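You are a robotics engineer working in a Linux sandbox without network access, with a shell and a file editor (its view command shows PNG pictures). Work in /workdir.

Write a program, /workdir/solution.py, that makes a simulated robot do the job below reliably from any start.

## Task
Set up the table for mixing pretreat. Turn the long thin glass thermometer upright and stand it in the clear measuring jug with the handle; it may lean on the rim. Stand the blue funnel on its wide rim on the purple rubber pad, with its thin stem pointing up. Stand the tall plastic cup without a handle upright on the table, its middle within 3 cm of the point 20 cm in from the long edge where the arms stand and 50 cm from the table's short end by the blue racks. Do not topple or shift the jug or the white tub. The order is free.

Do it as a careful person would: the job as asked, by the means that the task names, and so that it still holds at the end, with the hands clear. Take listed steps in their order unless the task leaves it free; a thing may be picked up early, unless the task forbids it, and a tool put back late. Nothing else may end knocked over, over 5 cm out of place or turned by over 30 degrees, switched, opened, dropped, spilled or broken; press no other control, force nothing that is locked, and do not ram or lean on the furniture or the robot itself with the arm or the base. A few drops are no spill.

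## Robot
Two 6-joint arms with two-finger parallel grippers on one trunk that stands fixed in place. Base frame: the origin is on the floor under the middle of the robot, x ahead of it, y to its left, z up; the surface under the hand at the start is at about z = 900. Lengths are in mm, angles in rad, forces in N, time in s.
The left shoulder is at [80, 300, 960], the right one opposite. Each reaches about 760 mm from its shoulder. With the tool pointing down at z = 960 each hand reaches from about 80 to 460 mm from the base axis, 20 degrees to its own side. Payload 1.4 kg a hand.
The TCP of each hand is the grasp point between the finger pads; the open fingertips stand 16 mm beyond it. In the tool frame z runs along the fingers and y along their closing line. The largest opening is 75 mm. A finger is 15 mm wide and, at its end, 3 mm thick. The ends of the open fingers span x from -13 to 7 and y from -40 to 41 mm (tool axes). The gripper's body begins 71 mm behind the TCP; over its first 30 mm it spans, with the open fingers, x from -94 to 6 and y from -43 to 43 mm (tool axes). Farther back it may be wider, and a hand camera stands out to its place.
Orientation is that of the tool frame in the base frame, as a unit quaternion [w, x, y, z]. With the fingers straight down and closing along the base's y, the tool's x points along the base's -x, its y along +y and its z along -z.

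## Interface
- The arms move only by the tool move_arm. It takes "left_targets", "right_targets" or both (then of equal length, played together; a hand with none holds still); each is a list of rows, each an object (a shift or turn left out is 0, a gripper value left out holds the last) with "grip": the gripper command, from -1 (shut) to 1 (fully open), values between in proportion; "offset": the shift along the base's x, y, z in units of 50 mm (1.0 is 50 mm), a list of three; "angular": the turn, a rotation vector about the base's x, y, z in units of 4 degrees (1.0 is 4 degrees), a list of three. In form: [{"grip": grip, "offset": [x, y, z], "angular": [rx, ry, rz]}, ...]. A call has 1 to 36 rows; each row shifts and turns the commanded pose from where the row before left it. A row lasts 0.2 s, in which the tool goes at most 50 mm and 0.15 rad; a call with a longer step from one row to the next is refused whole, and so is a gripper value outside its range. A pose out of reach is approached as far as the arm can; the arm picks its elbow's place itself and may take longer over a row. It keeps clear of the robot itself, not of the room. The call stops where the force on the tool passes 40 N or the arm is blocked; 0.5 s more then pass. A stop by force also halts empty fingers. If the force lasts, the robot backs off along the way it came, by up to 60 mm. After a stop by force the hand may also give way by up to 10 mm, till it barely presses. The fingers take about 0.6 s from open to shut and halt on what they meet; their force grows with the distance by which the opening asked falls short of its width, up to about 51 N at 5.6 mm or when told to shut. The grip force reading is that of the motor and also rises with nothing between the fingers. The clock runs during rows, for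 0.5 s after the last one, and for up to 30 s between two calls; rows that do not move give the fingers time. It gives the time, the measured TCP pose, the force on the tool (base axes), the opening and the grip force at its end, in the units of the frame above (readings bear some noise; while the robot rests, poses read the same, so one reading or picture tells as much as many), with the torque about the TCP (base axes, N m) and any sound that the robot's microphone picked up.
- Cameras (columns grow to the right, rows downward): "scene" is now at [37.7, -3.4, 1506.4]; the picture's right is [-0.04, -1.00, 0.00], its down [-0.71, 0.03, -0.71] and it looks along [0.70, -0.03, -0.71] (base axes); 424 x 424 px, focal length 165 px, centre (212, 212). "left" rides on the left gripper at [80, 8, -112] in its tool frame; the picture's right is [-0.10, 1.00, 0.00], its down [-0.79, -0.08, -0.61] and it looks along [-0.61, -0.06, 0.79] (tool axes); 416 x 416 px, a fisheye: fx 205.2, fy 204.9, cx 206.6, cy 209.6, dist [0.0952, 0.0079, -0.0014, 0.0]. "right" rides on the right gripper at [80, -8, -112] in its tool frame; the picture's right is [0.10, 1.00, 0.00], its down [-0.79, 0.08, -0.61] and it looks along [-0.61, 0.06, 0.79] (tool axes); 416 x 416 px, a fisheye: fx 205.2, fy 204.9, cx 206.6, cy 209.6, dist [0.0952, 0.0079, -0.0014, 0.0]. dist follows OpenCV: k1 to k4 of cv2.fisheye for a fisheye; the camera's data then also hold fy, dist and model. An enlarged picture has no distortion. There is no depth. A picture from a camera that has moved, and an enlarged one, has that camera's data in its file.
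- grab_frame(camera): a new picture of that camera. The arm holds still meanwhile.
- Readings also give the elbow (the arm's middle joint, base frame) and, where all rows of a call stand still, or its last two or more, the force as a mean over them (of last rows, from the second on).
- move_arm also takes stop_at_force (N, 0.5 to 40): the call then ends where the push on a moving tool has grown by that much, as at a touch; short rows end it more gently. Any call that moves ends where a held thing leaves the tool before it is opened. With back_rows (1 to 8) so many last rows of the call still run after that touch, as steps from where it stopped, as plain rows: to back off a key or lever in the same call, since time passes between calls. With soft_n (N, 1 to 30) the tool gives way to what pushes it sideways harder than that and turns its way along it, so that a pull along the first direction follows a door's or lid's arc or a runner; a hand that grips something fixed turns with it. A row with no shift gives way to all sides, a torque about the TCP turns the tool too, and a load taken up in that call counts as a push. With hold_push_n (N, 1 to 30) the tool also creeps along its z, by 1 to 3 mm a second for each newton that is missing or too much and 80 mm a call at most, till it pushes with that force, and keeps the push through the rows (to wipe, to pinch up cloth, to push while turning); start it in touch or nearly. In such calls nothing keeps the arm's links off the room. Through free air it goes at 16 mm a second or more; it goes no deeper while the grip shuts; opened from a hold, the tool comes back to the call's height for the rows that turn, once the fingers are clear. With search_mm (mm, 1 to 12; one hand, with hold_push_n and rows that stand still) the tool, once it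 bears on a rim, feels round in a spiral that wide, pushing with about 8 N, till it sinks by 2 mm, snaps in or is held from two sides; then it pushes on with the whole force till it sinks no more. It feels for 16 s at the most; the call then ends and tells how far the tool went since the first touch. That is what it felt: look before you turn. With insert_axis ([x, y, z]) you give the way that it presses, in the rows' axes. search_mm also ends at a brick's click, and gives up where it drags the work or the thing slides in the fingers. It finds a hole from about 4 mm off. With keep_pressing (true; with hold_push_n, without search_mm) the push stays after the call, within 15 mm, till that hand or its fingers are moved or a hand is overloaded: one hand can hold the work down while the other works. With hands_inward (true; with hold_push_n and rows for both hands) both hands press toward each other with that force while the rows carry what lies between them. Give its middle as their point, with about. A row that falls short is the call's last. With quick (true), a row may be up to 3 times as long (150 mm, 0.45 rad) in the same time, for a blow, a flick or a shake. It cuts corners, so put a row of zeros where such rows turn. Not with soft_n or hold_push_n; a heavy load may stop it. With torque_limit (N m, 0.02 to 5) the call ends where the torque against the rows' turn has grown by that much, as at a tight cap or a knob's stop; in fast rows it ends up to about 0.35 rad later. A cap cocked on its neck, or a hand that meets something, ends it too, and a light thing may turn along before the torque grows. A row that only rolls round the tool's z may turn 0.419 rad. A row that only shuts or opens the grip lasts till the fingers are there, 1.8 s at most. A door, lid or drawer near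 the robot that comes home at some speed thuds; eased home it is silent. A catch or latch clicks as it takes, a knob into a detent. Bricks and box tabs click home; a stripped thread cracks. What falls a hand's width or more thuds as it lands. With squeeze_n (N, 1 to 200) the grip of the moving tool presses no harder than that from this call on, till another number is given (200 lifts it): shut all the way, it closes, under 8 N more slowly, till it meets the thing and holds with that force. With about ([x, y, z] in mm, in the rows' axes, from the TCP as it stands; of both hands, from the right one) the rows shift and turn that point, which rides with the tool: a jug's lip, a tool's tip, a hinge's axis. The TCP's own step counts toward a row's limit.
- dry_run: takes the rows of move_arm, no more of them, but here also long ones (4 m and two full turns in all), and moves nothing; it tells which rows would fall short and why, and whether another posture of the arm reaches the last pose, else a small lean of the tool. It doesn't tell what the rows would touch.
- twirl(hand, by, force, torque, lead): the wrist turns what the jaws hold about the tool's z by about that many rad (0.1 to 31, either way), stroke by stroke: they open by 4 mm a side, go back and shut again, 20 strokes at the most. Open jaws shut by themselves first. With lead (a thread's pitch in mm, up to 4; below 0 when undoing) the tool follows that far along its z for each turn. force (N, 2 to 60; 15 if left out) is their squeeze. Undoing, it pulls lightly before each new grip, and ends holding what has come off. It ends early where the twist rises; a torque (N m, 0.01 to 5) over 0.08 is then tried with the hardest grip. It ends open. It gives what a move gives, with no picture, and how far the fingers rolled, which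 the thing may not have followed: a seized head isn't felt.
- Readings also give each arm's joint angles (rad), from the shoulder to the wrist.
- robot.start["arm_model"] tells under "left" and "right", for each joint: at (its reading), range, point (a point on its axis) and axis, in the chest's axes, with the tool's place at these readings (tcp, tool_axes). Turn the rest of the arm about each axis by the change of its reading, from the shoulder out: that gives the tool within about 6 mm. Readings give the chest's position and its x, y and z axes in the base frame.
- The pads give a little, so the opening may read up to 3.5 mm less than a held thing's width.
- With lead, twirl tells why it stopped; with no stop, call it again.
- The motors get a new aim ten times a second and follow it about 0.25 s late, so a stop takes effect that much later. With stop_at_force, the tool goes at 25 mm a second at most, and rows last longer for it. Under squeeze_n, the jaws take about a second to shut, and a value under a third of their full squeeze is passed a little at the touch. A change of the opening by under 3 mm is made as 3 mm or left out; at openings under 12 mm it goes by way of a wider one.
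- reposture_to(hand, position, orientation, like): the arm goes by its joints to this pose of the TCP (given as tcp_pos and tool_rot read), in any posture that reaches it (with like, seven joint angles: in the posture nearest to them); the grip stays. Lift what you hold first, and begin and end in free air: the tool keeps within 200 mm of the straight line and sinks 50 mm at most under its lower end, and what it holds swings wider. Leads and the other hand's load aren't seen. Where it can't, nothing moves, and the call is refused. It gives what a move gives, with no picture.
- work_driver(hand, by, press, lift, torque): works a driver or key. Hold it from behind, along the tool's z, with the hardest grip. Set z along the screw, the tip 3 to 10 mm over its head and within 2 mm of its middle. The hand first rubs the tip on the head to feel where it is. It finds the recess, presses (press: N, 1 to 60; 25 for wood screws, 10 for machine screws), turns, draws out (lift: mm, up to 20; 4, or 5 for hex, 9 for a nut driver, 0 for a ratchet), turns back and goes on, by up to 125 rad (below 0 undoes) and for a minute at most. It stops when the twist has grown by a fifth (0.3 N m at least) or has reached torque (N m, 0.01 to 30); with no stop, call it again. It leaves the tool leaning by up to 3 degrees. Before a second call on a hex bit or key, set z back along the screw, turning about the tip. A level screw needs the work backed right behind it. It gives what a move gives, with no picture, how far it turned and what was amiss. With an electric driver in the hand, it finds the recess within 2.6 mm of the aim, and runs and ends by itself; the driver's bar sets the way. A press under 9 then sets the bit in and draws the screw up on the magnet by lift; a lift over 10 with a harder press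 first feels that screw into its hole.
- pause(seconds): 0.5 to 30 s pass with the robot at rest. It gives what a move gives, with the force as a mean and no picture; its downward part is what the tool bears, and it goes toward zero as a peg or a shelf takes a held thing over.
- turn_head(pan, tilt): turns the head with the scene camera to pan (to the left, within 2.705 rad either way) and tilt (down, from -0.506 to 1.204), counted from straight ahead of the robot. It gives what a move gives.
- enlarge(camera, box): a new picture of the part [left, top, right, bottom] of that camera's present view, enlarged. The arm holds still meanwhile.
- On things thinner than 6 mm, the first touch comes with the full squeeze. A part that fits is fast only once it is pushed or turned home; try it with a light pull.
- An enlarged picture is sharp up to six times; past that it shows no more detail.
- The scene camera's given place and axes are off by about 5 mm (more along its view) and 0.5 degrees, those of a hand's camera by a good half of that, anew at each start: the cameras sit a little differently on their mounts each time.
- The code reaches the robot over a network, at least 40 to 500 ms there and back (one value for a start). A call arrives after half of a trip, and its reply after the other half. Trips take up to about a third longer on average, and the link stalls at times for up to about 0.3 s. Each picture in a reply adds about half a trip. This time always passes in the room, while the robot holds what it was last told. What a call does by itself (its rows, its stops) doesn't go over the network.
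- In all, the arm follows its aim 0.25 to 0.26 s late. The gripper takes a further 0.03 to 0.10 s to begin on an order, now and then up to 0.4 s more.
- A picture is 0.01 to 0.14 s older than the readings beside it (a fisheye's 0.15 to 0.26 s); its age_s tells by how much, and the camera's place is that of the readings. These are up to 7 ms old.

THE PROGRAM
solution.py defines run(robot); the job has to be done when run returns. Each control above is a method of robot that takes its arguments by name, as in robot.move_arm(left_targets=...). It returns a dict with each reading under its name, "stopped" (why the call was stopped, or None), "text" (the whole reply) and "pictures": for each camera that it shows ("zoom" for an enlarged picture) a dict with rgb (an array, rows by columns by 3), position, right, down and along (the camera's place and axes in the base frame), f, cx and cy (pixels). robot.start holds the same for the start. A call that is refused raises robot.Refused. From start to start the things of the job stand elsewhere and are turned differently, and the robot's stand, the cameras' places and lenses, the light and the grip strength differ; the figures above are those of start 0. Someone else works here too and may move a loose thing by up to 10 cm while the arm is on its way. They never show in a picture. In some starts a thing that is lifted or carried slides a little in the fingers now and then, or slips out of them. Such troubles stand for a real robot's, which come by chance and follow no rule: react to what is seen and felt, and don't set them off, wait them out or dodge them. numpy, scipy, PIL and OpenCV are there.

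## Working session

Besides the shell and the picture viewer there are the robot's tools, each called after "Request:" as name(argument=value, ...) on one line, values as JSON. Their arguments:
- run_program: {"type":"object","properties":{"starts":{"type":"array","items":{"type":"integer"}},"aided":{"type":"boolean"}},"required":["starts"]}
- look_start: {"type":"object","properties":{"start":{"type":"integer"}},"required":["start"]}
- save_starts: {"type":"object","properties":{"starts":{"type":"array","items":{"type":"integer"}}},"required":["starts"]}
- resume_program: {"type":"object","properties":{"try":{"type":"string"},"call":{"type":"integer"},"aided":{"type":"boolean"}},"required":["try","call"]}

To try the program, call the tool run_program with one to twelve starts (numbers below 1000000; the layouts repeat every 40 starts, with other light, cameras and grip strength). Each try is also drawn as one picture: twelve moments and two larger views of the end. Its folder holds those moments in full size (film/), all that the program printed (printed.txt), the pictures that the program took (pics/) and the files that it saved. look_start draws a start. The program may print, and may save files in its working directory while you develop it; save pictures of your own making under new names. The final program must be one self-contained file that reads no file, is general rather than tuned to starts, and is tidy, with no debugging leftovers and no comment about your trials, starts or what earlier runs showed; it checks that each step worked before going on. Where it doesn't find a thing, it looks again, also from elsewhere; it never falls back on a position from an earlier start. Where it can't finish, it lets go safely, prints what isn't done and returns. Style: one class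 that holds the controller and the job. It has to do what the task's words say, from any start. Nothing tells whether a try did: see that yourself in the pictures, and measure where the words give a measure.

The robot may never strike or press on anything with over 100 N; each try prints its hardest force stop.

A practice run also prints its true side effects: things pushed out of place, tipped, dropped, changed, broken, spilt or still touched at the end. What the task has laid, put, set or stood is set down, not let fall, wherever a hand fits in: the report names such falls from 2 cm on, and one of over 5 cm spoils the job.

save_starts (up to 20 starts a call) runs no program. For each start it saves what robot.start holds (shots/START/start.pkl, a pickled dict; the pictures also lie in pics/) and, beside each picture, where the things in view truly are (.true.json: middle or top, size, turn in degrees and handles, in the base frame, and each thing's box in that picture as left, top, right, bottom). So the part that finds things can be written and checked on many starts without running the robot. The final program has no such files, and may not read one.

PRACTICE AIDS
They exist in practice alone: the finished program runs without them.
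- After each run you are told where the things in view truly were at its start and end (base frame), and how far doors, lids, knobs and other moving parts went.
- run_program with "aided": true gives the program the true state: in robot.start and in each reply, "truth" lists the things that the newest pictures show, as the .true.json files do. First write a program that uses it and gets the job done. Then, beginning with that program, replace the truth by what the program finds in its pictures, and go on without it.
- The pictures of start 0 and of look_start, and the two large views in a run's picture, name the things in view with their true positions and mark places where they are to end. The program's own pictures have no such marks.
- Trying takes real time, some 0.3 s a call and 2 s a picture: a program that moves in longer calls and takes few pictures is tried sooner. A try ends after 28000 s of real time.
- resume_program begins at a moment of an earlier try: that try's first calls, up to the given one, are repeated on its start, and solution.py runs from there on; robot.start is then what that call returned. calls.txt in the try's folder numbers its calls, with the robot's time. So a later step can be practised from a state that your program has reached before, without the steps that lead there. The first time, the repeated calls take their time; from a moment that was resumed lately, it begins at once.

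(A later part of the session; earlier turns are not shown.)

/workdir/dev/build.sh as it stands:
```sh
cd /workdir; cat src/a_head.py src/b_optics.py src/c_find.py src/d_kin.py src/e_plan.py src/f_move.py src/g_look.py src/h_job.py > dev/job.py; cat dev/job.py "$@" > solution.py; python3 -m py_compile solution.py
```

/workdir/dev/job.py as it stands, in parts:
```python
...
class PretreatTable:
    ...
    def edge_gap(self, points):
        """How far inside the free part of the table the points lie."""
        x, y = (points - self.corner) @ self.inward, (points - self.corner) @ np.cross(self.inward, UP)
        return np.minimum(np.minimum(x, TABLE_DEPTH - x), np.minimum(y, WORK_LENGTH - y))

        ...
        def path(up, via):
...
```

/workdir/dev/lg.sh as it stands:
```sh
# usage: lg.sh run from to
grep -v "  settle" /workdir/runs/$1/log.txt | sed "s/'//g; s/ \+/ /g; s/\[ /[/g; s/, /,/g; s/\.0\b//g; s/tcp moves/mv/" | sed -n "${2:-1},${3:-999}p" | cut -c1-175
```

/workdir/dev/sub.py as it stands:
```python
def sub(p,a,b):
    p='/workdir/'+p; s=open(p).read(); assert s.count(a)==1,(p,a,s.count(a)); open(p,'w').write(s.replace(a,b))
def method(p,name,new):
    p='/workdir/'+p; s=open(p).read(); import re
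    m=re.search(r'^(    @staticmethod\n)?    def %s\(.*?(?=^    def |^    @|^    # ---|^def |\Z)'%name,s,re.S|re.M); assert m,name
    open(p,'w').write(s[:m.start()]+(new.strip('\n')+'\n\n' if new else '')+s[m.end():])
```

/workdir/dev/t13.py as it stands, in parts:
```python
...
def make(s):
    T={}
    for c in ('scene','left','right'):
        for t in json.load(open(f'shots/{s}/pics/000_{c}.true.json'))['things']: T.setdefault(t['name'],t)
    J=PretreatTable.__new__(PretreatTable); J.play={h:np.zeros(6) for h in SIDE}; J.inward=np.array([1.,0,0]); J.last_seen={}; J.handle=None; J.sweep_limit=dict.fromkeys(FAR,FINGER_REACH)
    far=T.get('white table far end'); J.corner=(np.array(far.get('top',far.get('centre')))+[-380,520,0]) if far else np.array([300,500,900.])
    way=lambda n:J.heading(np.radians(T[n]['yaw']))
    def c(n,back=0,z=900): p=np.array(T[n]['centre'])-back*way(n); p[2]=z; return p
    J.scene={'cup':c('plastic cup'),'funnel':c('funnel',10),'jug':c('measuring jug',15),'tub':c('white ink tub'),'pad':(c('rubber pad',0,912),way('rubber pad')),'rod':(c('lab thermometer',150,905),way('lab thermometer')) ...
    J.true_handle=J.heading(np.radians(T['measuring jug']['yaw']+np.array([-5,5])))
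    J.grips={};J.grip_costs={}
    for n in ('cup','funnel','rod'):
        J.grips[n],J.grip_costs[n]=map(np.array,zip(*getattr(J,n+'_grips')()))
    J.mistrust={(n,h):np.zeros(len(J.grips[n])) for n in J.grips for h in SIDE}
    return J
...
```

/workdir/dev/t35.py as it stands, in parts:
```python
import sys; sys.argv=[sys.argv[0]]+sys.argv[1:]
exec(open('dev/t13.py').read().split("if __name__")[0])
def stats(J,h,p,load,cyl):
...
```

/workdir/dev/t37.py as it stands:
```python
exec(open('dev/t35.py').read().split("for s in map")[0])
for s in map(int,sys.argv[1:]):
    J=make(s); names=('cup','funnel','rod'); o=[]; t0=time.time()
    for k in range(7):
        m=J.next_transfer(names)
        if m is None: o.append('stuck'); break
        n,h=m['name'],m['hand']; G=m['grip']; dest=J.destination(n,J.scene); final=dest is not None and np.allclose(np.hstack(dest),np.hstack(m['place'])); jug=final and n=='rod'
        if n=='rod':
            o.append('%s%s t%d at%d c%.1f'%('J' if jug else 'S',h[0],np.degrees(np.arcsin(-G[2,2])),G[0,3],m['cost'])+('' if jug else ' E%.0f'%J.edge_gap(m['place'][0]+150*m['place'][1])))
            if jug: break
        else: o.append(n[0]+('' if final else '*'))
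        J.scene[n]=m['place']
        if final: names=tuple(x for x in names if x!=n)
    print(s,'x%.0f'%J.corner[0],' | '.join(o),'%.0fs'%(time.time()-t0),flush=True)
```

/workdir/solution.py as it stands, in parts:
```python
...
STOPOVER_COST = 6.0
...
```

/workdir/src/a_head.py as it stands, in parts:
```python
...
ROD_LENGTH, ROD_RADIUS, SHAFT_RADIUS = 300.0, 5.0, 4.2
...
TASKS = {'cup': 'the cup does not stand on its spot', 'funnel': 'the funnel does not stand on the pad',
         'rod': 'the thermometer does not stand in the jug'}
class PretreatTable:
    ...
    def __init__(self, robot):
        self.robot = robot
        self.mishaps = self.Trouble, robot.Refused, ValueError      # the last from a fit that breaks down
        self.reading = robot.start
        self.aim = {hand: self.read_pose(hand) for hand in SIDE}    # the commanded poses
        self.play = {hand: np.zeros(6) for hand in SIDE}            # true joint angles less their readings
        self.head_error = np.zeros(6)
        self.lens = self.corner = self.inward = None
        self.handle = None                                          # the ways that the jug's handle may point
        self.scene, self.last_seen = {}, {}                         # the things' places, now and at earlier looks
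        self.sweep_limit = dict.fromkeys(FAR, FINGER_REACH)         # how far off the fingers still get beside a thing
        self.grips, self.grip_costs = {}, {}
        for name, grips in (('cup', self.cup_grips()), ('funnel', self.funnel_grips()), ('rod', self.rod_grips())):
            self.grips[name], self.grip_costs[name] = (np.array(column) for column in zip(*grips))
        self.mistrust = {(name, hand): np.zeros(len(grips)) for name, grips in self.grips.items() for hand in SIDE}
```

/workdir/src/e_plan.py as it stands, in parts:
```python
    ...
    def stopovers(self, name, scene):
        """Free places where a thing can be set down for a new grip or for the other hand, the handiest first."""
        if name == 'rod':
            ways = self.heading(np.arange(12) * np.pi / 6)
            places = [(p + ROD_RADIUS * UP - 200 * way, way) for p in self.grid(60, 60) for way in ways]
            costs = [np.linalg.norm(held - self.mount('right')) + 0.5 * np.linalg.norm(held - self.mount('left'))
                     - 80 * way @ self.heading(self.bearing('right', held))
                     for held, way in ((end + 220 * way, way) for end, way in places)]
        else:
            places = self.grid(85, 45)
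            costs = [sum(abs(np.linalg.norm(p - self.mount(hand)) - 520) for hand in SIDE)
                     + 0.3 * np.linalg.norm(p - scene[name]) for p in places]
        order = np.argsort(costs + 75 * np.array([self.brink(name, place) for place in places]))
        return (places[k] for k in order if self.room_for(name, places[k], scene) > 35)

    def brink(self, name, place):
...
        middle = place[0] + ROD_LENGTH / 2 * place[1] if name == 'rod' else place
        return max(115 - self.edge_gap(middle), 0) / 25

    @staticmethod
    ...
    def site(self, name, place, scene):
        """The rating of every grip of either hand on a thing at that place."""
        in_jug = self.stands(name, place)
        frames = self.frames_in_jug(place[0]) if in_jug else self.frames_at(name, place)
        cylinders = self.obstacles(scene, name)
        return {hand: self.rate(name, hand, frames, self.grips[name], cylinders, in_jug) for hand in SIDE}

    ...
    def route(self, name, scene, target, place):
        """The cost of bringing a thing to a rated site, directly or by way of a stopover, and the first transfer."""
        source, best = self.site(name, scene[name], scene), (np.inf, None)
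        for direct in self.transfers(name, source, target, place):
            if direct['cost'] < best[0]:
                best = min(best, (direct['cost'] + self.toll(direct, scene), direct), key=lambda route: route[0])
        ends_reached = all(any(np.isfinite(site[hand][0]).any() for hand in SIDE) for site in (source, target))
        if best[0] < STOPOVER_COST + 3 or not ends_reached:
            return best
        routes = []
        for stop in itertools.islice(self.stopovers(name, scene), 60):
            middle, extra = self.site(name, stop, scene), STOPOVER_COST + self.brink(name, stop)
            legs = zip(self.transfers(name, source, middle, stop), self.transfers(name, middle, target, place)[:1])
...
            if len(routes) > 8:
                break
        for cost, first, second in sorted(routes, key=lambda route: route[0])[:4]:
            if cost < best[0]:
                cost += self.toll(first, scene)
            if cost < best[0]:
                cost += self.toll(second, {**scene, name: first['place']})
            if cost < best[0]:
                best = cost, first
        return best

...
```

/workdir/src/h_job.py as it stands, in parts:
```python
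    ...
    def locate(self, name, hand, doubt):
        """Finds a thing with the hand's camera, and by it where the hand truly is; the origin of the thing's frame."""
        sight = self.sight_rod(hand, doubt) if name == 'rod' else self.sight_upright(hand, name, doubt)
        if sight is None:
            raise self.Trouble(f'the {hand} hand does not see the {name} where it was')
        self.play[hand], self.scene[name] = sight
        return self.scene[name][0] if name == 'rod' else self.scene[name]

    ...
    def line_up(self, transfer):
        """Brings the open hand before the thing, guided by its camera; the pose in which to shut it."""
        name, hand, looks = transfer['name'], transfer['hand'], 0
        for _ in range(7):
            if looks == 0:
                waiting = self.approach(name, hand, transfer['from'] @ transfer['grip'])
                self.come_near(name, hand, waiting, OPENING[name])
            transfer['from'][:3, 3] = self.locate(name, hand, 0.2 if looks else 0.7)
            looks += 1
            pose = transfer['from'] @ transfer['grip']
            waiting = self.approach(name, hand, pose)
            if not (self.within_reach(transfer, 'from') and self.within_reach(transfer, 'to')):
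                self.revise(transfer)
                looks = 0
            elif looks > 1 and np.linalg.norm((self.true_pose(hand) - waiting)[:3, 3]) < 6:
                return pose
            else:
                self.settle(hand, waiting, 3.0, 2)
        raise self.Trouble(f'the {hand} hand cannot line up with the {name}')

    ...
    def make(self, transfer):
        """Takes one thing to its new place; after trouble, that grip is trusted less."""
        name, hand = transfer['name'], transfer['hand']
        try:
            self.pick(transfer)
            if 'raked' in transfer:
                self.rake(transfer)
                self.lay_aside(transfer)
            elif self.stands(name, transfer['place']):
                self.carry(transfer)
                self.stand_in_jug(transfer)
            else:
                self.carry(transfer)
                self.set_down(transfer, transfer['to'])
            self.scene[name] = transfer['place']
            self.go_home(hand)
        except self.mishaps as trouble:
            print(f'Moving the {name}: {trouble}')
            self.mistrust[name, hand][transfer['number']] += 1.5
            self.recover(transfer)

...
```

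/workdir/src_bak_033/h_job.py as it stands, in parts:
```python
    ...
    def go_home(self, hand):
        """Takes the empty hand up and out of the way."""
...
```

```bash
cd /workdir && python3 dev/sm.py runs/039_start{86,99,91,98,113,117,109}; grep -h "TRUE" runs/039_start113/log.txt | grep "jug at"
```

```text
039_start86 gl(-0.2 3.6 -4.2 3.8 -0.8 -3.4|92 86 81) gr(0.3 -1.6 1.8 -1.7 1.8 -0.|94 87 80) 
  funnel r t8: s91/9 s79/1 w16.0 h+7,t2/3 h+7,t1/2 T6/2 
  rod r t49: s79/6 s81/3 s81/1 T0/2 s80/1 w9.9 T-1/2 
  rod l t50: s69/4 s71/1 T-8/4 s78/3 w9.5 T-2/3 
  rod l t62: s57/5 s62/0 T-9/4 s75/3 w9.9 T-2/3 
  rod l t62: s58/5 s64/0 T-6/3 s73/3 w9.9 T-4/3 
  rod l t62: s57/5 s63/0 T-6/3 s73/3 w9.9 T-3/3 
  rod r t75: s70/1 s66/0 T10/2 s69/2 w10.3 r2(8,1,-6) r2(7,0,-7) r2(8,1,-6) T-10/4 r2(1,6,-2) 
  cup l t22: s69/2 s60/0 w4.9 h+1,t1/1 h-3,t1/1 T-3/3
039_start99 gl(0. -1.1 1.7 -3.5 1.7 -1.1|94 99 89) gr(0.2 -1.7 1.9 -1.6 0.8 -0.7|95 74 97) 
  SW cup l-1 D726: s60/3 s61/2 
  SW cup l1 D708: s77/1 s63/2 
  funnel l t14: s89/3 s84/1 w16.5 h+1,t2/0 h-4,t2/1 T-5/3 
  cup l t26: s79/2 s68/2 REV s69/21 s39/5 s47/5 w0.0 hNO+30,t1/0 !the cup is not in the hand 
  cup l t26: s80/2 s69/2 REV s66/2 s66/0 w6.9 h+3,t1/1 h+2,t0/2 T3/2 
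  rod r t82: s72/5 s71/0 T4/2 s66/2 w9.8 r2(8,-5,-7) r2(7,-4,-6) T-11/4 r2(1,-1,-1)
039_start91 gl(0.3 -4.1 4.1 -5. 0.2 1.2|98 97 87) gr(0. -2.4 2.4 -3.7 -0.2 1.|98 78 97) 
  funnel l t32: s92/8 s88/3 w16.6 h+4,t2/1 h-11,t0/1 T-14/5 
  rod l t75: s64/4 s67/0 T9/2 s55/0 w9.9 T2/2 
  rod r t77: s70/2 s5/0 !the right hand does not see the rod where it was 
  rod r t75: s68/2 s66/0 T10/2 s68/1 w10.2 r1(10,-0,-5) r1(9,1,-4) T-11/5 r2(0,2,0) 
  cup l t40: s79/8 s77/3 w4.2 h+6,t4/4 h+6,t8/8 T0/2
039_start98 gl(0. -1. 1. 0.7 -0.1 3.4|98 98 68) gr(0.3 -2.7 2.8 -2.2 1.8 2.2|87 76 82) 
  funnel l t22: s90/10 s85/1 w15.8 h+3,t1/0 h+1,t1/1 T-1/2 
  rod l t62: s72/7 s57/0 T-2/3 s73/1 w9.8 T-1/3 
  rod r t82: s47/3 s2/0 !the right hand does not see the rod where it was 
  rod l t75: s61/3 s58/0 T1/2 s59/0 w9.8 T1/2 
  rod r t82: s53/4 s53/0 T7/2 s49/2 w10.0 r2(3,-7,-2) T-8/5 r2(-4,-1,-1) 
  cup l t40: s79/7 s80/1 w4.0 h+1,t1/1 h+2,t1/1 T2/2
039_start113 gl(0.2 -1.7 1.7 -0.1 -0.1 -0.|96 89 60) gr(0.3 -3. 3.2 -1.6 0.8 -1.|95 85 92) 
  SW cup l-1 D716: s70/9 s50/1 
  funnel l t32: s90/8 s87/1 w15.8 h+4,t0/0 h+1,t0/1 T1/2 
  rod r t75: s56/2 s59/0 T4/2 s43/0 w9.8 T-0/2 
  cup l t22: s65/12 s56/1 w6.5 h+4,t2/2 h+10,t5/8 T2/2 
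  rod r t77: s52/4 s49/0 T5/2 s62/1 w10.0 r2(3,1,-2) T-10/5 r2(-1,3,0)
039_start117 gl(-0.1 0. 0. 0.6 0. 2.1|96 98 77) gr(0. 0.7 -0.9 2.1 0.4 7.1|96 76 96) 
  SW cup l1 D744: s66/7 s67/1 
  SW cup l-1 D733: s67/7 s64/1 
  SW cup l1 D712: s76/7 s67/1 
  rod r t75: s52/4 s54/0 T-3/3 s47/0 w9.7 r2(2,2,-2) T3/2 
  funnel r t8: s88/3 s81/1 w14.8 h+2,t1/0 h+5,t1/1 T4/2 
  rod r t75: s52/2 s55/0 T-0/2 s43/0 w9.7 T-1/3 
  cup l t22: s74/4 s69/1 w5.0 h+4,t1/1 h+6,t1/1 T7/2 
  cup r t40: s75/2 s75/0 w4.3 h+3,t1/1 h+1,t1/1 T1/2 
  rod r t90: s54/2 s53/0 T-1/2 s58/0 w9.9 r2(-2,3,1) T-5/3 r2(-1,1,0)
039_start109 gl(-0.4 1.3 -1.1 0.2 0.4 1.|94 98 85) gr(-0.3 -2.7 2.9 -3.4 -2.1 2.5|96 83 78) 
  SW cup l1 D716: s68/2 s59/1 
  SW cup l-1 D709: s72/2 s54/1 
  rod l t61: s59/2 s63/1 T0/2 s70/1 w9.8 T-4/3 
  cup l t22: s80/2 s68/1 w5.5 h+4,t2/2 h+6,t2/2 T6/2 
  funnel l t8: s87/2 s81/1 w16.0 h+2,t1/0 h+2,t2/0 T1/2 
  rod r t75: s62/2 s61/0 T9/2 s60/1 w10.1 r2(6,-3,-1) r2(6,-3,-2) T-8/4 r2(3,-2,-0)
#135 288s   jug at [ 622.5 -311.8] [-1.2  0.6] TRUE [617.0, -300.0, 972.0] y121.0 t0 z[900.0, 1045.0]
```

```bash
cd /workdir && sh dev/lg.sh 039_start86 | grep "MAKE\|SURVEY"; sh dev/lg.sh 039_start99 | sed -n '/MAKE cup/,/RECOVER/p' | head -16;  sh dev/lg.sh 039_start113 | tail -14
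```

```text
#24 42s SURVEY {pad: [522,255,912,88,47,0],rod: [554,-170,905,28,96,0],funnel: [749,-27,900],cup: [692,326,900],jug: [575,-387,900],tub: [991,205,900]} []
#24 42s MAKE funnel right cost 1.2 tilt 8 [-2. 0. 108.3] to [522.1 254.8 912. ]
#52 96s SURVEY {pad: [521,255,912,88,47,0],rod: [554,-170,905,28,96,0],funnel: [521,255,912],cup: [692,326,900],jug: [575,-387,900],tub: [991,205,900]} [funnel]
#52 96s MAKE rod right cost 5.3 tilt 49 [140. 1.7 11.8] to [510.2 -234.7 905. 0. 1. 0. ]
#86 153s SURVEY {pad: [521,255,912,88,47,0],rod: [514,-232,905,-1,100,0],funnel: [521,255,912],cup: [692,326,900],jug: [575,-387,900],tub: [991,205,900]} [funnel]
#86 153s MAKE rod left cost 3.2 tilt 50 [215. -0. 11.9] to [743.4 -134.8 905. -0.9 0.5 0. ]
#114 206s SURVEY {pad: [521,255,912,88,47,0],rod: [754,-133,905,-86,51,0],funnel: [521,255,912],cup: [692,326,900],jug: [575,-387,900],tub: [991,205,900]} [funnel]
#114 206s MAKE rod left cost 2.5 tilt 62 [261.7 -0. 12.7] to [743.4 -134.8 905. -0.9 0.5 0. ]
#144 255s SURVEY {pad: [521,255,912,88,47,0],rod: [752,-131,905,-87,50,0],funnel: [521,255,912],cup: [692,326,900],jug: [575,-387,900],tub: [991,205,900]} [funnel]
#144 255s MAKE rod left cost 2.1 tilt 62 [261.7 -0. 12.7] to [743.4 -134.8 905. -0.9 0.5 0. ]
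#171 300s SURVEY {pad: [521,255,912,88,47,0],rod: [750,-131,905,-87,50,0],funnel: [521,255,912],cup: [692,326,900],jug: [575,-387,900],tub: [991,205,900]} [funnel]
#171 300s MAKE rod left cost 2 tilt 62 [261.7 -0. 12.7] to [743.4 -134.8 905. -0.9 0.5 0. ]
#199 345s SURVEY {pad: [521,255,912,88,47,0],rod: [752,-130,905,-87,49,0],funnel: [521,255,912],cup: [692,326,900],jug: [575,-387,900],tub: [991,205,900]} [funnel]
#199 345s MAKE rod right cost 7.8 tilt 75 [232.9 1.7 12.4] to [574.6 -387.2 900. 0. 0. 1. ]
#246 421s SURVEY {pad: [521,255,912,88,47,0],funnel: [521,255,912],cup: [692,326,900],jug: [575,-388,900],tub: [991,205,900],rod: [575,-388,900,-41,-33,85]} [funnel,rod]
#246 421s MAKE cup left cost 3.5 tilt 22 [0.2 47.3 139.9] to [650.1 -54.9 900. ]
#275 468s SURVEY {pad: [521,255,912,88,47,0],funnel: [521,255,912],cup: [661,-50,900],jug: [575,-388,900],tub: [991,205,900],rod: [575,-388,900,-35,-44,83]} [cup,funnel,rod]
#83 174s MAKE cup left cost 2 tilt 26 [-0.1 -47.1 138.2] to [602.8 -10.2 900. ]
#86 186s sight [-0.1 -0.8 1.2 -2.7 1.3 -1.1] [3.1 -0.4] [79. 69. 72.] mv [-0.5 0.3 -1.9] TRUE [734,235,970] y170 t0 z[900,1040]
#90 192s sight [-0.1 -0.5 0.8 -2.5 1.2 -1.2] [2. -0.4] [68. 50. 56.] mv [0.3 0.3 -2. ] TRUE [734,235,970] y170 t0 z[900,1040]
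#90 192s REVISE 12 11 cost 3.4
#93 195s sight [-0.1 2.7 -2.2 0.2 1. -1.2] [6.2 0.2] [69. 83. 60.] mv [5.5 -0.1 -20.2] TRUE [734,235,970] y170 t0 z[900,1040]
#95 198s sight [-0.1 2.1 -1.3 -0.8 1. -0.9] [-4. 1.4] [39. 49. 28.] mv [0. 0. 4.7] TRUE [734,235,970] y170 t0 z[900,1040]
#99 202s sight [-0.1 1.3 -0.4 -1.7 1. -0.8] [-1.6 1.6] [47. 30. 10.] mv [-0.4 -0.2 5. ] TRUE [734,235,970] y170 t0 z[900,1040]
#101 208s shut w 0 0
#103 210s held [6 1 -1 -1 0 38] [-1 0 -7 -8 1 43] False foot [731.6 233.5 930.1] tilt 1 w 0 TRUE [734,235,970] y170 t0 z[900,1040]
PRINT Moving the cup: the cup is not in the hand
#103 210s RECOVER None []
#112 223s MAKE cup left cost 2 tilt 26 [-0.1 -47.1 138.2] to [602.8 -10.2 900. ]
#115 234s sight [-0.1 -0.9 1.2 -2.7 1.4 -1.1] [3.1 -0.3] [80. 69. 71.] mv [-0.6 0.3 -1.7] TRUE [734,235,970] y170 t0 z[900,1040]
#118 239s sight [-0. -0.6 0.9 -2.5 1.2 -1.2] [2. -0.3] [69. 38. 54.] mv [0.4 0.4 -1.8] TRUE [734,235,970] y170 t0 z[900,1040]
#118 239s REVISE 12 2 cost 3.4
#121 243s sight [-0.1 -0.7 0.9 -2.3 1.7 -1.1] [1.7 -0.1] [66. 95. 60.] mv [-0.8 -1.7 0.7] TRUE [734,235,970] y170 t0 z[900,1040]
#110 235s touch True [558.6 47.9 1034.7] err [1.5 -0.7 2.2] calls 2
#118 246s SURVEY {pad: [567,267,912,3,100,0],rod: [474,101,905,0,-100,0],funnel: [568,264,912],cup: [552,-3,900],jug: [624,-312,900],tub: [993,126,900]} [cup,funnel]
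#118 246s MAKE rod right cost 0.9 tilt 77 [207.9 0. 12.6] to [623.7 -312.5 900. 0. 0. 1. ]
#122 260s sight [0.3 -2.6 2.9 -1.9 -0.3 -0.9] [-2.4 -4.7] [yellow] [52.] mv [1.9 3.5 0.4] TRUE [474,-51,905] y-90 t0 z[900,911]
#125 263s sight [0.3 -2.5 2.8 -1.8 -0.3 -1.3] [1. -2.1] [yellow] [49.] mv [-0.3 0.1 -0.3] TRUE [474,-51,905] y-90 t0 z[900,911]
#128 269s touch True [471.5 -113.8 917.6] err [-0.2 0.8 5.3] calls 2
#129 269s sight [0.4 -0.9 1.1 -0.3 0.3 -0.9] [-2.4 0. ] [] [62.] mv [0.7 -0. 0.1] TRUE [474,-51,905] y-90 t0 z[900,911]
#130 274s shut w 10 25.4
#135 288s jug at [622.5 -311.8] [-1.2 0.6] TRUE [617,-300,972] y121 t0 z[900,1045]
#136 288s rod [-2.9 1.6 -0.4] [-0.7 1. ] 2 end-jug [4.5 2.2 182.9] way [-10.2 1.2] mid [611.7 -307.9 1232.1] TRUE [609,-309,1234
#143 304s touch True [575.4 -313.5 1116.6] err [1.2 -0.2 -10. ] calls 5
#145 305s rod [-0.1 -2.3 2.5] [-0.3 0. ] 2 end-jug [-5.2 -0.5 3.7] way [-14.7 0.1] mid [595.3 -312.2 1052. ] TRUE [596,-315,1052
#161 324s SURVEY {pad: [567,267,912,3,100,0],funnel: [568,264,912],cup: [552,-3,900],jug: [623,-312,900],tub: [993,126,900],rod: [623,-312,900,-15,3,99]} [cup,funnel,rod]
PRINT The table is set.
```

```bash
cd /workdir && python3 - <<'EOF'
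import sys; sys.path.insert(0,'dev')
from sub import *
sub('src/a_head.py',"        self.sweep_limit =","        self.laid = {name: [] for name in TASKS}                    # the places that each thing was brought to\n        self.sweep_limit =")
method('src/e_plan.py','brink','''    def drawback(self, name, place):
        """A cost for a stopover that is near the table's edge, or that was used before and didn't get the thing on."""
        middle = place[0] + ROD_LENGTH / 2 * place[1] if name == 'rod' else place
        uses = sum(np.allclose(place, earlier) for earlier in self.laid[name])
        return max(115 - self.edge_gap(middle), 0) / 25 + 4 * uses
''')
sub('src/e_plan.py',"self.brink(name, place) for","self.drawback(name, place) for")
sub('src/e_plan.py',"self.brink(name, stop)","self.drawback(name, stop)")
sub('src/h_job.py',"""            self.scene[name] = transfer['place']
            self.go_home(hand)
""","""            self.scene[name] = transfer['place']
            self.laid[name].append(transfer['place'])
            self.go_home(hand)
""")
sub('src/h_job.py',"""        for _ in range(7):
            if looks == 0:""","""        for attempt in range(7):
            if looks == 0:""")
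sub('src/h_job.py',"self.locate(name, hand, 0.2 if looks else 0.7)\n            looks += 1","self.locate(name, hand, 0.2 if looks else 0.35 if attempt else 0.7)\n            looks += 1")
sub('dev/t13.py',"J.last_seen={};","J.last_seen={}; J.laid={n:[] for n in TASKS};")
EOF
grep -n "def stopovers" -A24 src/e_plan.py; python3 dev/t34.py | head -4;  python3 dev/t37.py 6 7
```

```text
106:    def stopovers(self, name, scene):
107-        """Free places where a thing can be set down for a new grip or for the other hand, the handiest first."""
108-        if name == 'rod':
109-            ways = self.heading(np.arange(12) * np.pi / 6)
110-            places = [(p + ROD_RADIUS * UP - 200 * way, way) for p in self.grid(60, 60) for way in ways]
111-            costs = [np.linalg.norm(held - self.mount('right')) + 0.5 * np.linalg.norm(held - self.mount('left'))
112-                     - 80 * way @ self.heading(self.bearing('right', held))
113-                     for held, way in ((end + 220 * way, way) for end, way in places)]
114-        else:
115-            places = self.grid(85, 45)
116-            costs = [sum(abs(np.linalg.norm(p - self.mount(hand)) - 520) for hand in SIDE)
117-                     + 0.3 * np.linalg.norm(p - scene[name]) for p in places]
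118-        order = np.argsort(costs + 75 * np.array([self.drawback(name, place) for place in places]))
119-        return (places[k] for k in order if self.room_for(name, places[k], scene) > 35)
120-
121-    def drawback(self, name, place):
122-        """A cost for a stopover that is near the table's edge, or that was used before and didn't get the thing on."""
123-        middle = place[0] + ROD_LENGTH / 2 * place[1] if name == 'rod' else place
124-        uses = sum(np.allclose(place, earlier) for earlier in self.laid[name])
125-        return max(115 - self.edge_gap(middle), 0) / 25 + 4 * uses
126-
127-    @staticmethod
128-    def stands(name, place):
129-        """Whether this is the thermometer, and upright."""
130-        return name == 'rod' and place[1][2] > 0.5
left 26 0 0 0.03215954962424101
right 39 24 8 0.12610743690596662
1.736260543856711 [257.9    0.    12.55] 0.0
('rod', 'right', np.float64(1.736260543856711), (array([ 488.6, -315.3,  900. ]), array([0., 0., 1.]))) 1.76051664352417
6 x450 f | Sr t49 at139 c5.4 E60 | c | Jr t73 at201 c10.9 10s
7 x350 f | c | Sl t74 at258 c1.3 E163 | Jr t77 at232 c1.0 17s
```

```bash
cd /workdir && python3 - <<'EOF'
import sys; sys.path.insert(0,'dev')
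from sub import *
method('src/e_plan.py','drawback','''    def brink(self, name, place):
        """A cost for a place so near the table's edge that the thing could go over if it slipped there."""
        middle = place[0] + ROD_LENGTH / 2 * place[1] if name == 'rod' else place
        return max(115 - self.edge_gap(middle), 0) / 25
''')
sub('src/e_plan.py',"self.drawback(name, place) for","self.brink(name, place) for")
sub('src/e_plan.py',"""            middle, extra = self.site(name, stop, scene), STOPOVER_COST + self.drawback(name, stop)
""","""            middle, repeats = self.site(name, stop, scene), sum(np.allclose(stop, place) for place in self.laid[name])
            extra = STOPOVER_COST + self.brink(name, stop) + 4 * repeats
""")
EOF
grep -n "def route" -A30 src/e_plan.py; sh dev/build.sh; awk 'length>120' solution.py; python3 -m pyflakes solution.py 2>&1 | head
```

```text
182:    def route(self, name, scene, target, place):
183-        """The cost of bringing a thing to a rated site, directly or by way of a stopover, and the first transfer."""
184-        source, best = self.site(name, scene[name], scene), (np.inf, None)
185-        for direct in self.transfers(name, source, target, place):
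186-            if direct['cost'] < best[0]:
187-                best = min(best, (direct['cost'] + self.toll(direct, scene), direct), key=lambda route: route[0])
188-        ends_reached = all(any(np.isfinite(site[hand][0]).any() for hand in SIDE) for site in (source, target))
189-        if best[0] < STOPOVER_COST + 3 or not ends_reached:
190-            return best
191-        routes = []
192-        for stop in itertools.islice(self.stopovers(name, scene), 60):
193-            middle, repeats = self.site(name, stop, scene), sum(np.allclose(stop, place) for place in self.laid[name])
194-            extra = STOPOVER_COST + self.brink(name, stop) + 4 * repeats
195-            legs = zip(self.transfers(name, source, middle, stop), self.transfers(name, middle, target, place)[:1])
196-            routes += [(first['cost'] + second['cost'] + extra, first, second) for first, second in legs]
197-            if len(routes) > 8:
198-                break
199-        for cost, first, second in sorted(routes, key=lambda route: route[0])[:4]:
200-            if cost < best[0]:
201-                cost += self.toll(first, scene)
202-            if cost < best[0]:
203-                cost += self.toll(second, {**scene, name: first['place']})
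204-            if cost < best[0]:
205-                best = cost, first
206-        return best
207-
208-    def best_order(self, names, scene, known):
209-        """The cost of the best order in which to place these things (100 for each left out), and its first transfer."""
210-        if names not in known:
211-            options = [(100.0 * len(names), None)]
212-            for name in names:
python3.13: No module named pyflakes
```

```bash
cd /workdir && sed -i 's/middle, repeats = self.site(name, stop, scene), sum(np.allclose(stop, place) for place in self.laid\[name\])/middle, repeats = self.site(name, stop, scene), sum(np.allclose(stop, used) for used in self.laid[name])/' src/e_plan.py && sh dev/build.sh && ls -d runs/02[2-9]* runs/03* | wc -l; grep -H "Not done" runs/02[2-9]*/printed.txt runs/03*/printed.txt; echo; grep -h "left the tool\|not in the hand" runs/02[2-9]*/printed.txt runs/03*/printed.txt | sed 's/row [0-9]*//; s/(.*hand)//' | cut -c1-100 | sort | uniq -c
```

```text
101
runs/026_start17/printed.txt:Not done: the cup does not stand on its spot
runs/028_start22/printed.txt:Not done: the cup does not stand on its spot
runs/028_start23/printed.txt:Not done: the cup does not stand on its spot
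runs/028_start28/printed.txt:Not done: the funnel does not stand on the pad
runs/035_start1111/printed.txt:Not done: the thermometer does not stand in the jug
runs/035_start1232/printed.txt:Not done: the thermometer does not stand in the jug

      2 Moving the cup: the cup is not in the hand
      1 Moving the cup: the left arm stopped: stopped in  : the held thing left the tool; the commanded pose
      2 Moving the funnel: the left arm stopped: stopped in  : the held thing left the tool; the commanded p
      2 Moving the funnel: the right arm stopped: stopped in  : the held thing left the tool; the commanded 
      1 Moving the rod: the left arm stopped: stopped in  : the held thing left the tool; the commanded pose
      9 Moving the rod: the right arm stopped: stopped in  : the held thing left the tool; the commanded pos
      1 {'right_tcp_pos': [408.9, -142.9, 1072.9], 'right_tool_rot': [0.155, 0.41, 0.879, 0.19], 'right_cont
```

Request:
run_program(starts=[2000,2001,2002,2003,2004,2005,2006,2007,2008,2009,2010,2011])

```text
start 2000: the program ran to its end; ended at 206 s after 119 calls; force stops 0; side effects: none; picture: runs/040_start2000/film.png
truly, at the start (base frame, mm): lab thermometer middle [449.0, -94.0, 905.0], turned -45.0 degrees; measuring jug middle [621.0, -336.0, 972.0], turned -3.0 degrees; funnel middle [686.0, -15.0, 962.0], turned -116.0 degrees; rubber pad middle [500.0, 301.0, 906.0], turned 146.0 degrees; plastic cup middle [677.0, 376.0, 970.0], turned -126.0 degrees; white table far end top [680.0, -20.0, 900.0], turned 0.0 degrees; white ink tub middle [963.0, 170.0, 954.0], turned -148.0 degrees; sleeve hoop middle [427.0, -604.0, 989.0], turned -16.0 degrees; sleeve hoop middle [443.0, -610.0, 974.0], turned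 0.0 degrees; bar clamp middle [322.0, -804.0, 791.0], turned 0.0 degrees; sleeve platen middle [473.0, -809.0, 941.0], turned 0.0 degrees
truly, at the end (base frame, mm): lab thermometer middle [562.0, -333.0, 1023.0], turned 175.0 degrees; measuring jug middle [621.0, -336.0, 972.0], turned -3.0 degrees; funnel middle [500.0, 287.0, 974.0], turned -76.0 degrees; rubber pad middle [500.0, 301.0, 906.0], turned 146.0 degrees; plastic cup middle [504.0, 3.0, 970.0], turned -160.0 degrees; white table far end top [680.0, -20.0, 900.0], turned 0.0 degrees; white ink tub middle [963.0, 170.0, 954.0], turned -148.0 degrees; sleeve hoop middle [427.0, -604.0, 989.0], turned -16.0 degrees; bar clamp middle [322.0, -804.0, 791.0], turned 0.0 degrees; sleeve hoop middle [443.0, -610.0, 974.0], turned 0.0 degrees
truly, parts that move: second cuff lock turns from 0 (shut) to 100 (open) degrees: -1 at the start, -1 to -1 on the way, -1 at the end
The table is set.

start 2001: the program ran to its end; ended at 252 s after 116 calls; force stops 0; side effects: none; picture: runs/040_start2001/film.png
truly, at the start (base frame, mm): lab thermometer middle [433.0, -57.0, 905.0], turned -91.0 degrees; measuring jug middle [575.0, -323.0, 972.0], turned -55.0 degrees; funnel middle [743.0, 10.0, 962.0], turned 103.0 degrees; rubber pad middle [491.0, 287.0, 906.0], turned -82.0 degrees; plastic cup middle [678.0, 287.0, 970.0], turned 92.0 degrees; white table far end top [780.0, -120.0, 900.0], turned 0.0 degrees; white ink tub middle [951.0, 19.0, 954.0], turned 156.0 degrees
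truly, at the end (base frame, mm): lab thermometer middle [516.0, -311.0, 1053.0], turned -175.0 degrees; measuring jug middle [575.0, -323.0, 972.0], turned -55.0 degrees; funnel middle [481.0, 292.0, 974.0], turned 135.0 degrees; rubber pad middle [491.0, 287.0, 906.0], turned -82.0 degrees; plastic cup middle [606.0, -99.0, 970.0], turned 64.0 degrees; white table far end top [780.0, -120.0, 900.0], turned 0.0 degrees; white ink tub middle [951.0, 19.0, 954.0], turned 156.0 degrees
The table is set.

start 2002: the program ran to its end; ended at 433 s after 241 calls; force stops 0; side effects: none; picture: runs/040_start2002/film.png
truly, at the start (base frame, mm): lab thermometer middle [666.0, -251.0, 905.0], turned 178.0 degrees; measuring jug middle [452.0, -507.0, 972.0], turned -53.0 degrees; funnel middle [681.0, -100.0, 962.0], turned 97.0 degrees; rubber pad middle [541.0, 85.0, 906.0], turned 104.0 degrees; plastic cup middle [815.0, 185.0, 970.0], turned 56.0 degrees; white table far end top [680.0, -220.0, 900.0], turned 0.0 degrees; white ink tub middle [920.0, -127.0, 954.0], turned 86.0 degrees; sleeve hoop middle [427.0, -804.0, 989.0], turned -16.0 degrees; sleeve hoop middle [443.0, -810.0, 974.0], turned 0.0 degrees
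truly, at the end (base frame, mm): lab thermometer middle [402.0, -488.0, 1031.0], turned -165.0 degrees; measuring jug middle [452.0, -507.0, 972.0], turned -53.0 degrees; funnel middle [533.0, 91.0, 974.0], turned 122.0 degrees; rubber pad middle [541.0, 85.0, 906.0], turned 104.0 degrees; plastic cup middle [513.0, -212.0, 970.0], turned -45.0 degrees; white table far end top [680.0, -220.0, 900.0], turned 0.0 degrees; white ink tub middle [920.0, -127.0, 954.0], turned 86.0 degrees
Drawing the cup nearer: the left hand does not see the cup where it was
Not done: the thermometer does not stand in the jug

start 2003: the program ran to its end; ended at 189 s after 115 calls; force stops 0; side effects: none; picture: runs/040_start2003/film.png
truly, at the start (base frame, mm): lab thermometer middle [425.0, 23.0, 905.0], turned 78.0 degrees; measuring jug middle [374.0, -219.0, 972.0], turned 7.0 degrees; funnel middle [583.0, 103.0, 962.0], turned 93.0 degrees; rubber pad middle [425.0, 329.0, 906.0], turned -111.0 degrees; plastic cup middle [669.0, 311.0, 970.0], turned -103.0 degrees; white table far end top [680.0, 80.0, 900.0], turned 0.0 degrees; white ink tub middle [803.0, 178.0, 954.0], turned 50.0 degrees; sleeve hoop middle [427.0, -504.0, 989.0], turned -16.0 degrees; sleeve hoop middle [443.0, -510.0, 974.0], turned 0.0 degrees; bar clamp middle [322.0, -704.0, 791.0], turned 0.0 degrees; sleeve platen middle [473.0, -709.0, 941.0], turned 0.0 degrees; clamp jaw middle [259.0, -704.0, 774.0], slid to 0.5 (shut 0.0, open -105.0); clamp trigger middle [187.0, -704.0, 691.0], turned to -0.0 degrees (shut 0.0, open 24.0)
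truly, at the end (base frame, mm): lab thermometer middle [325.0, -184.0, 1053.0], turned 135.0 degrees; measuring jug middle [375.0, -219.0, 972.0], turned 8.0 degrees; funnel middle [420.0, 333.0, 974.0], turned 118.0 degrees; rubber pad middle [425.0, 329.0, 906.0], turned -111.0 degrees; plastic cup middle [504.0, 93.0, 970.0], turned -131.0 degrees; white table far end top [680.0, 80.0, 900.0], turned 0.0 degrees; white ink tub middle [803.0, 178.0, 954.0], turned 50.0 degrees; bar clamp middle [322.0, -704.0, 791.0], turned 0.0 degrees; sleeve hoop middle [427.0, -504.0, 989.0], turned -16.0 degrees; sleeve hoop middle [443.0, -510.0, 974.0], turned 0.0 degrees
truly, parts that move: clamp jaw slides from 0 (shut) to -105 (open) mm: 0.5 at the start, 0.5 to 0.5 on the way, 0.5 at the end; clamp trigger turns from 0 (shut) to 24 (open) degrees: -0 at the start, -0 to -0 on the way, -0 at the end
The table is set.

start 2004: the program ran to its end; ended at 213 s after 123 calls; force stops 0; side effects: none; picture: runs/040_start2004/film.png
truly, at the start (base frame, mm): lab thermometer middle [401.0, 24.0, 905.0], turned -41.0 degrees; measuring jug middle [418.0, -301.0, 972.0], turned 174.0 degrees; funnel middle [724.0, 66.0, 962.0], turned -31.0 degrees; rubber pad middle [550.0, 225.0, 906.0], turned -104.0 degrees; plastic cup middle [717.0, 353.0, 970.0], turned -21.0 degrees; white table far end top [680.0, -20.0, 900.0], turned 0.0 degrees; white ink tub middle [800.0, 221.0, 954.0], turned 170.0 degrees; sleeve hoop middle [427.0, -604.0, 989.0], turned -16.0 degrees; sleeve hoop middle [443.0, -610.0, 974.0], turned 0.0 degrees; bar clamp middle [322.0, -804.0, 791.0], turned 0.0 degrees; sleeve platen middle [473.0, -809.0, 941.0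], turned 0.0 degrees
truly, at the end (base frame, mm): lab thermometer middle [394.0, -337.0, 1053.0], turned -140.0 degrees; measuring jug middle [418.0, -301.0, 972.0], turned 174.0 degrees; funnel middle [560.0, 219.0, 974.0], turned -21.0 degrees; rubber pad middle [550.0, 225.0, 906.0], turned -104.0 degrees; plastic cup middle [503.0, -7.0, 970.0], turned -62.0 degrees; white table far end top [680.0, -20.0, 900.0], turned 0.0 degrees; white ink tub middle [800.0, 221.0, 954.0], turned 170.0 degrees; sleeve hoop middle [427.0, -604.0, 989.0], turned -16.0 degrees; bar clamp middle [322.0, -804.0, 791.0], turned 0.0 degrees; sleeve hoop middle [443.0, -610.0, 974.0], turned 0.0 degrees
Moving the rod: the right hand does not see the rod where it was
The table is set.

start 2005: the program ran to its end; ended at 303 s after 141 calls; force stops 0; side effects: none; picture: runs/040_start2005/film.png
truly, at the start (base frame, mm): lab thermometer middle [418.0, -108.0, 905.0], turned 126.0 degrees; measuring jug middle [482.0, -472.0, 972.0], turned -61.0 degrees; funnel middle [616.0, -36.0, 962.0], turned 59.0 degrees; rubber pad middle [471.0, 150.0, 906.0], turned -93.0 degrees; plastic cup middle [651.0, 136.0, 970.0], turned -76.0 degrees; white table far end top [730.0, -270.0, 900.0], turned 0.0 degrees; white ink tub middle [823.0, 131.0, 954.0], turned -24.0 degrees
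truly, at the end (base frame, mm): lab thermometer middle [434.0, -423.0, 1053.0], turned 141.0 degrees; measuring jug middle [482.0, -472.0, 972.0], turned -61.0 degrees; funnel middle [476.0, 155.0, 974.0], turned 61.0 degrees; rubber pad middle [471.0, 150.0, 906.0], turned -93.0 degrees; plastic cup middle [568.0, -250.0, 970.0], turned -114.0 degrees; white ink tub middle [823.0, 131.0, 954.0], turned -24.0 degrees
The table is set.

start 2006: the program ran to its end; ended at 402 s after 231 calls; force stops 0; side effects: none; picture: runs/040_start2006/film.png
truly, at the start (base frame, mm): lab thermometer middle [596.0, -27.0, 905.0], turned 74.0 degrees; measuring jug middle [588.0, -383.0, 972.0], turned 30.0 degrees; funnel middle [749.0, -37.0, 962.0], turned -91.0 degrees; rubber pad middle [523.0, 258.0, 906.0], turned -151.0 degrees; plastic cup middle [692.0, 328.0, 970.0], turned -132.0 degrees; white table far end top [830.0, -70.0, 900.0], turned 0.0 degrees; white ink tub middle [991.0, 206.0, 954.0], turned 52.0 degrees; sleeve hoop middle [577.0, -654.0, 989.0], turned -16.0 degrees; sleeve hoop middle [593.0, -660.0, 974.0], turned 0.0 degrees
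truly, at the end (base frame, mm): lab thermometer middle [534.0, -405.0, 1028.0], turned 180.0 degrees; measuring jug middle [588.0, -383.0, 972.0], turned 30.0 degrees; funnel middle [530.0, 256.0, 974.0], turned -66.0 degrees; rubber pad middle [523.0, 258.0, 906.0], turned -151.0 degrees; plastic cup middle [660.0, -51.0, 970.0], turned -143.0 degrees; white ink tub middle [991.0, 206.0, 954.0], turned 52.0 degrees
The table is set.

start 2007: the program ran to its end; ended at 293 s after 152 calls; force stops 0; side effects: none; picture: runs/040_start2007/film.png
truly, at the start (base frame, mm): lab thermometer middle [446.0, 36.0, 905.0], turned 100.0 degrees; measuring jug middle [455.0, -291.0, 972.0], turned 15.0 degrees; funnel middle [656.0, -71.0, 962.0], turned 132.0 degrees; rubber pad middle [453.0, 295.0, 906.0], turned -178.0 degrees; plastic cup middle [612.0, 260.0, 970.0], turned -65.0 degrees; white table far end top [730.0, 30.0, 900.0], turned 0.0 degrees; white ink tub middle [846.0, 202.0, 954.0], turned -139.0 degrees; sleeve hoop middle [477.0, -554.0, 989.0], turned -16.0 degrees; sleeve hoop middle [493.0, -560.0, 974.0], turned 0.0 degrees; bar clamp middle [372.0, -754.0, 791.0], turned 0.0 degrees; clamp jaw middle [309.0, -754.0, 774.0], slid to 0.5 (shut 0.0, open -105.0); sleeve platen middle [523.0, -759.0, 941.0], turned 0.0 degrees
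truly, at the end (base frame, mm): lab thermometer middle [404.0, -332.0, 1053.0], turned -129.0 degrees; measuring jug middle [455.0, -291.0, 972.0], turned 15.0 degrees; funnel middle [444.0, 290.0, 974.0], turned 165.0 degrees; rubber pad middle [453.0, 295.0, 906.0], turned -179.0 degrees; plastic cup middle [551.0, 42.0, 970.0], turned -100.0 degrees; white table far end top [730.0, 30.0, 900.0], turned 0.0 degrees; white ink tub middle [846.0, 202.0, 954.0], turned -139.0 degrees; bar clamp middle [372.0, -754.0, 791.0], turned 0.0 degrees; sleeve hoop middle [477.0, -554.0, 989.0], turned -16.0 degrees
truly, parts that move: clamp jaw slides from 0 (shut) to -105 (open) mm: 0.5 at the start, 0.5 to 0.5 on the way, 0.5 at the end
Moving the rod: the right hand does not see the rod where it was
The table is set.

start 2008: the program ran to its end; ended at 216 s after 117 calls; force stops 0; side effects: none; picture: runs/040_start2008/film.png
truly, at the start (base frame, mm): lab thermometer middle [436.0, 44.0, 905.0], turned -96.0 degrees; measuring jug middle [476.0, -279.0, 972.0], turned 24.0 degrees; funnel middle [592.0, 67.0, 962.0], turned -132.0 degrees; rubber pad middle [468.0, 299.0, 906.0], turned -88.0 degrees; plastic cup middle [691.0, 306.0, 970.0], turned -5.0 degrees; white table far end top [680.0, -20.0, 900.0], turned 0.0 degrees; white ink tub middle [826.0, 200.0, 954.0], turned 177.0 degrees; sleeve hoop middle [427.0, -604.0, 989.0], turned -16.0 degrees; sleeve hoop middle [443.0, -610.0, 974.0], turned 0.0 degrees; bar clamp middle [322.0, -804.0, 791.0], turned 0.0 degrees; sleeve platen middle [473.0, -809.0, 941.0], turned 0.0 degrees
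truly, at the end (base frame, mm): lab thermometer middle [427.0, -248.0, 1053.0], turned 132.0 degrees; measuring jug middle [476.0, -279.0, 972.0], turned 24.0 degrees; funnel middle [469.0, 282.0, 974.0], turned -106.0 degrees; rubber pad middle [468.0, 299.0, 906.0], turned -88.0 degrees; plastic cup middle [512.0, 3.0, 970.0], turned -34.0 degrees; white table far end top [680.0, -20.0, 900.0], turned 0.0 degrees; white ink tub middle [826.0, 200.0, 954.0], turned 177.0 degrees; sleeve hoop middle [427.0, -604.0, 989.0], turned -16.0 degrees; bar clamp middle [322.0, -804.0, 791.0], turned 0.0 degrees; sleeve hoop middle [443.0, -610.0, 974.0], turned 0.0 degrees
The table is set.

start 2009: the program ran to its end; ended at 255 s after 144 calls; force stops 0; side effects: none; picture: runs/040_start2009/film.png
truly, at the start (base frame, mm): lab thermometer middle [470.0, 1.0, 905.0], turned -102.0 degrees; measuring jug middle [481.0, -322.0, 972.0], turned -30.0 degrees; funnel middle [599.0, 7.0, 962.0], turned 96.0 degrees; rubber pad middle [501.0, 227.0, 906.0], turned 18.0 degrees; plastic cup middle [715.0, 173.0, 970.0], turned -13.0 degrees; white table far end top [730.0, -170.0, 900.0], turned 0.0 degrees; white ink tub middle [933.0, 44.0, 954.0], turned 141.0 degrees
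truly, at the end (base frame, mm): lab thermometer middle [415.0, -315.0, 1053.0], turned -175.0 degrees; measuring jug middle [481.0, -322.0, 972.0], turned -30.0 degrees; funnel middle [491.0, 230.0, 974.0], turned 123.0 degrees; rubber pad middle [501.0, 227.0, 906.0], turned 18.0 degrees; plastic cup middle [557.0, -149.0, 970.0], turned -42.0 degrees; white table far end top [730.0, -170.0, 900.0], turned 0.0 degrees; white ink tub middle [933.0, 44.0, 954.0], turned 141.0 degrees
The table is set.

start 2010: the program ran to its end; ended at 228 s after 122 calls; force stops 0; side effects: none; picture: runs/040_start2010/film.png
truly, at the start (base frame, mm): lab thermometer middle [523.0, -5.0, 905.0], turned -102.0 degrees; measuring jug middle [549.0, -348.0, 972.0], turned 50.0 degrees; funnel middle [680.0, 41.0, 962.0], turned -13.0 degrees; rubber pad middle [542.0, 270.0, 906.0], turned 46.0 degrees; plastic cup middle [697.0, 187.0, 970.0], turned -107.0 degrees; white table far end top [830.0, -70.0, 900.0], turned 0.0 degrees; white ink tub middle [955.0, 176.0, 954.0], turned 102.0 degrees
truly, at the end (base frame, mm): lab thermometer middle [500.0, -407.0, 1049.0], turned -124.0 degrees; measuring jug middle [549.0, -348.0, 972.0], turned 50.0 degrees; funnel middle [548.0, 267.0, 974.0], turned 11.0 degrees; rubber pad middle [542.0, 270.0, 906.0], turned 46.0 degrees; plastic cup middle [649.0, -57.0, 970.0], turned -153.0 degrees; white table far end top [830.0, -70.0, 900.0], turned 0.0 degrees; white ink tub middle [955.0, 176.0, 954.0], turned 102.0 degrees
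The table is set.

start 2011: the program ran to its end; ended at 248 s after 150 calls; force stops 0; side effects: none; picture: runs/040_start2011/film.png
truly, at the start (base frame, mm): lab thermometer middle [431.0, 5.0, 905.0], turned 88.0 degrees; measuring jug middle [377.0, -337.0, 972.0], turned 18.0 degrees; funnel middle [597.0, -20.0, 962.0], turned 96.0 degrees; rubber pad middle [397.0, 258.0, 906.0], turned 79.0 degrees; plastic cup middle [643.0, 285.0, 970.0], turned -94.0 degrees; white table far end top [680.0, -20.0, 900.0], turned 0.0 degrees; white ink tub middle [687.0, 140.0, 954.0], turned 62.0 degrees; sleeve hoop middle [427.0, -604.0, 989.0], turned -16.0 degrees; sleeve hoop middle [443.0, -610.0, 974.0], turned 0.0 degrees; bar clamp middle [322.0, -804.0, 791.0], turned 0.0 degrees; sleeve platen middle [473.0, -809.0, 941.0], turned 0.0 degrees; lid middle [687.0, 140.0, 1006.0], turned 62.0 degrees; clamp jaw middle [259.0, -804.0, 774.0], slid to 0.5 (shut 0.0, open -105.0)
truly, at the end (base frame, mm): lab thermometer middle [326.0, -306.0, 1053.0], turned 143.0 degrees; measuring jug middle [377.0, -337.0, 972.0], turned 18.0 degrees; funnel middle [386.0, 261.0, 974.0], turned 128.0 degrees; rubber pad middle [397.0, 258.0, 906.0], turned 79.0 degrees; plastic cup middle [501.0, -18.0, 970.0], turned -124.0 degrees; white ink tub middle [687.0, 140.0, 954.0], turned 62.0 degrees; sleeve hoop middle [427.0, -604.0, 989.0], turned -16.0 degrees; bar clamp middle [322.0, -804.0, 791.0], turned 0.0 degrees; sleeve hoop middle [443.0, -610.0, 974.0], turned 0.0 degrees
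truly, parts that move: clamp jaw slides from 0 (shut) to -105 (open) mm: 0.5 at the start, 0.5 to 0.5 on the way, 0.5 at the end; second cuff lock turns from 0 (shut) to 100 (open) degrees: -1 at the start, -1 to -1 on the way, -1 at the end
The table is set.
```

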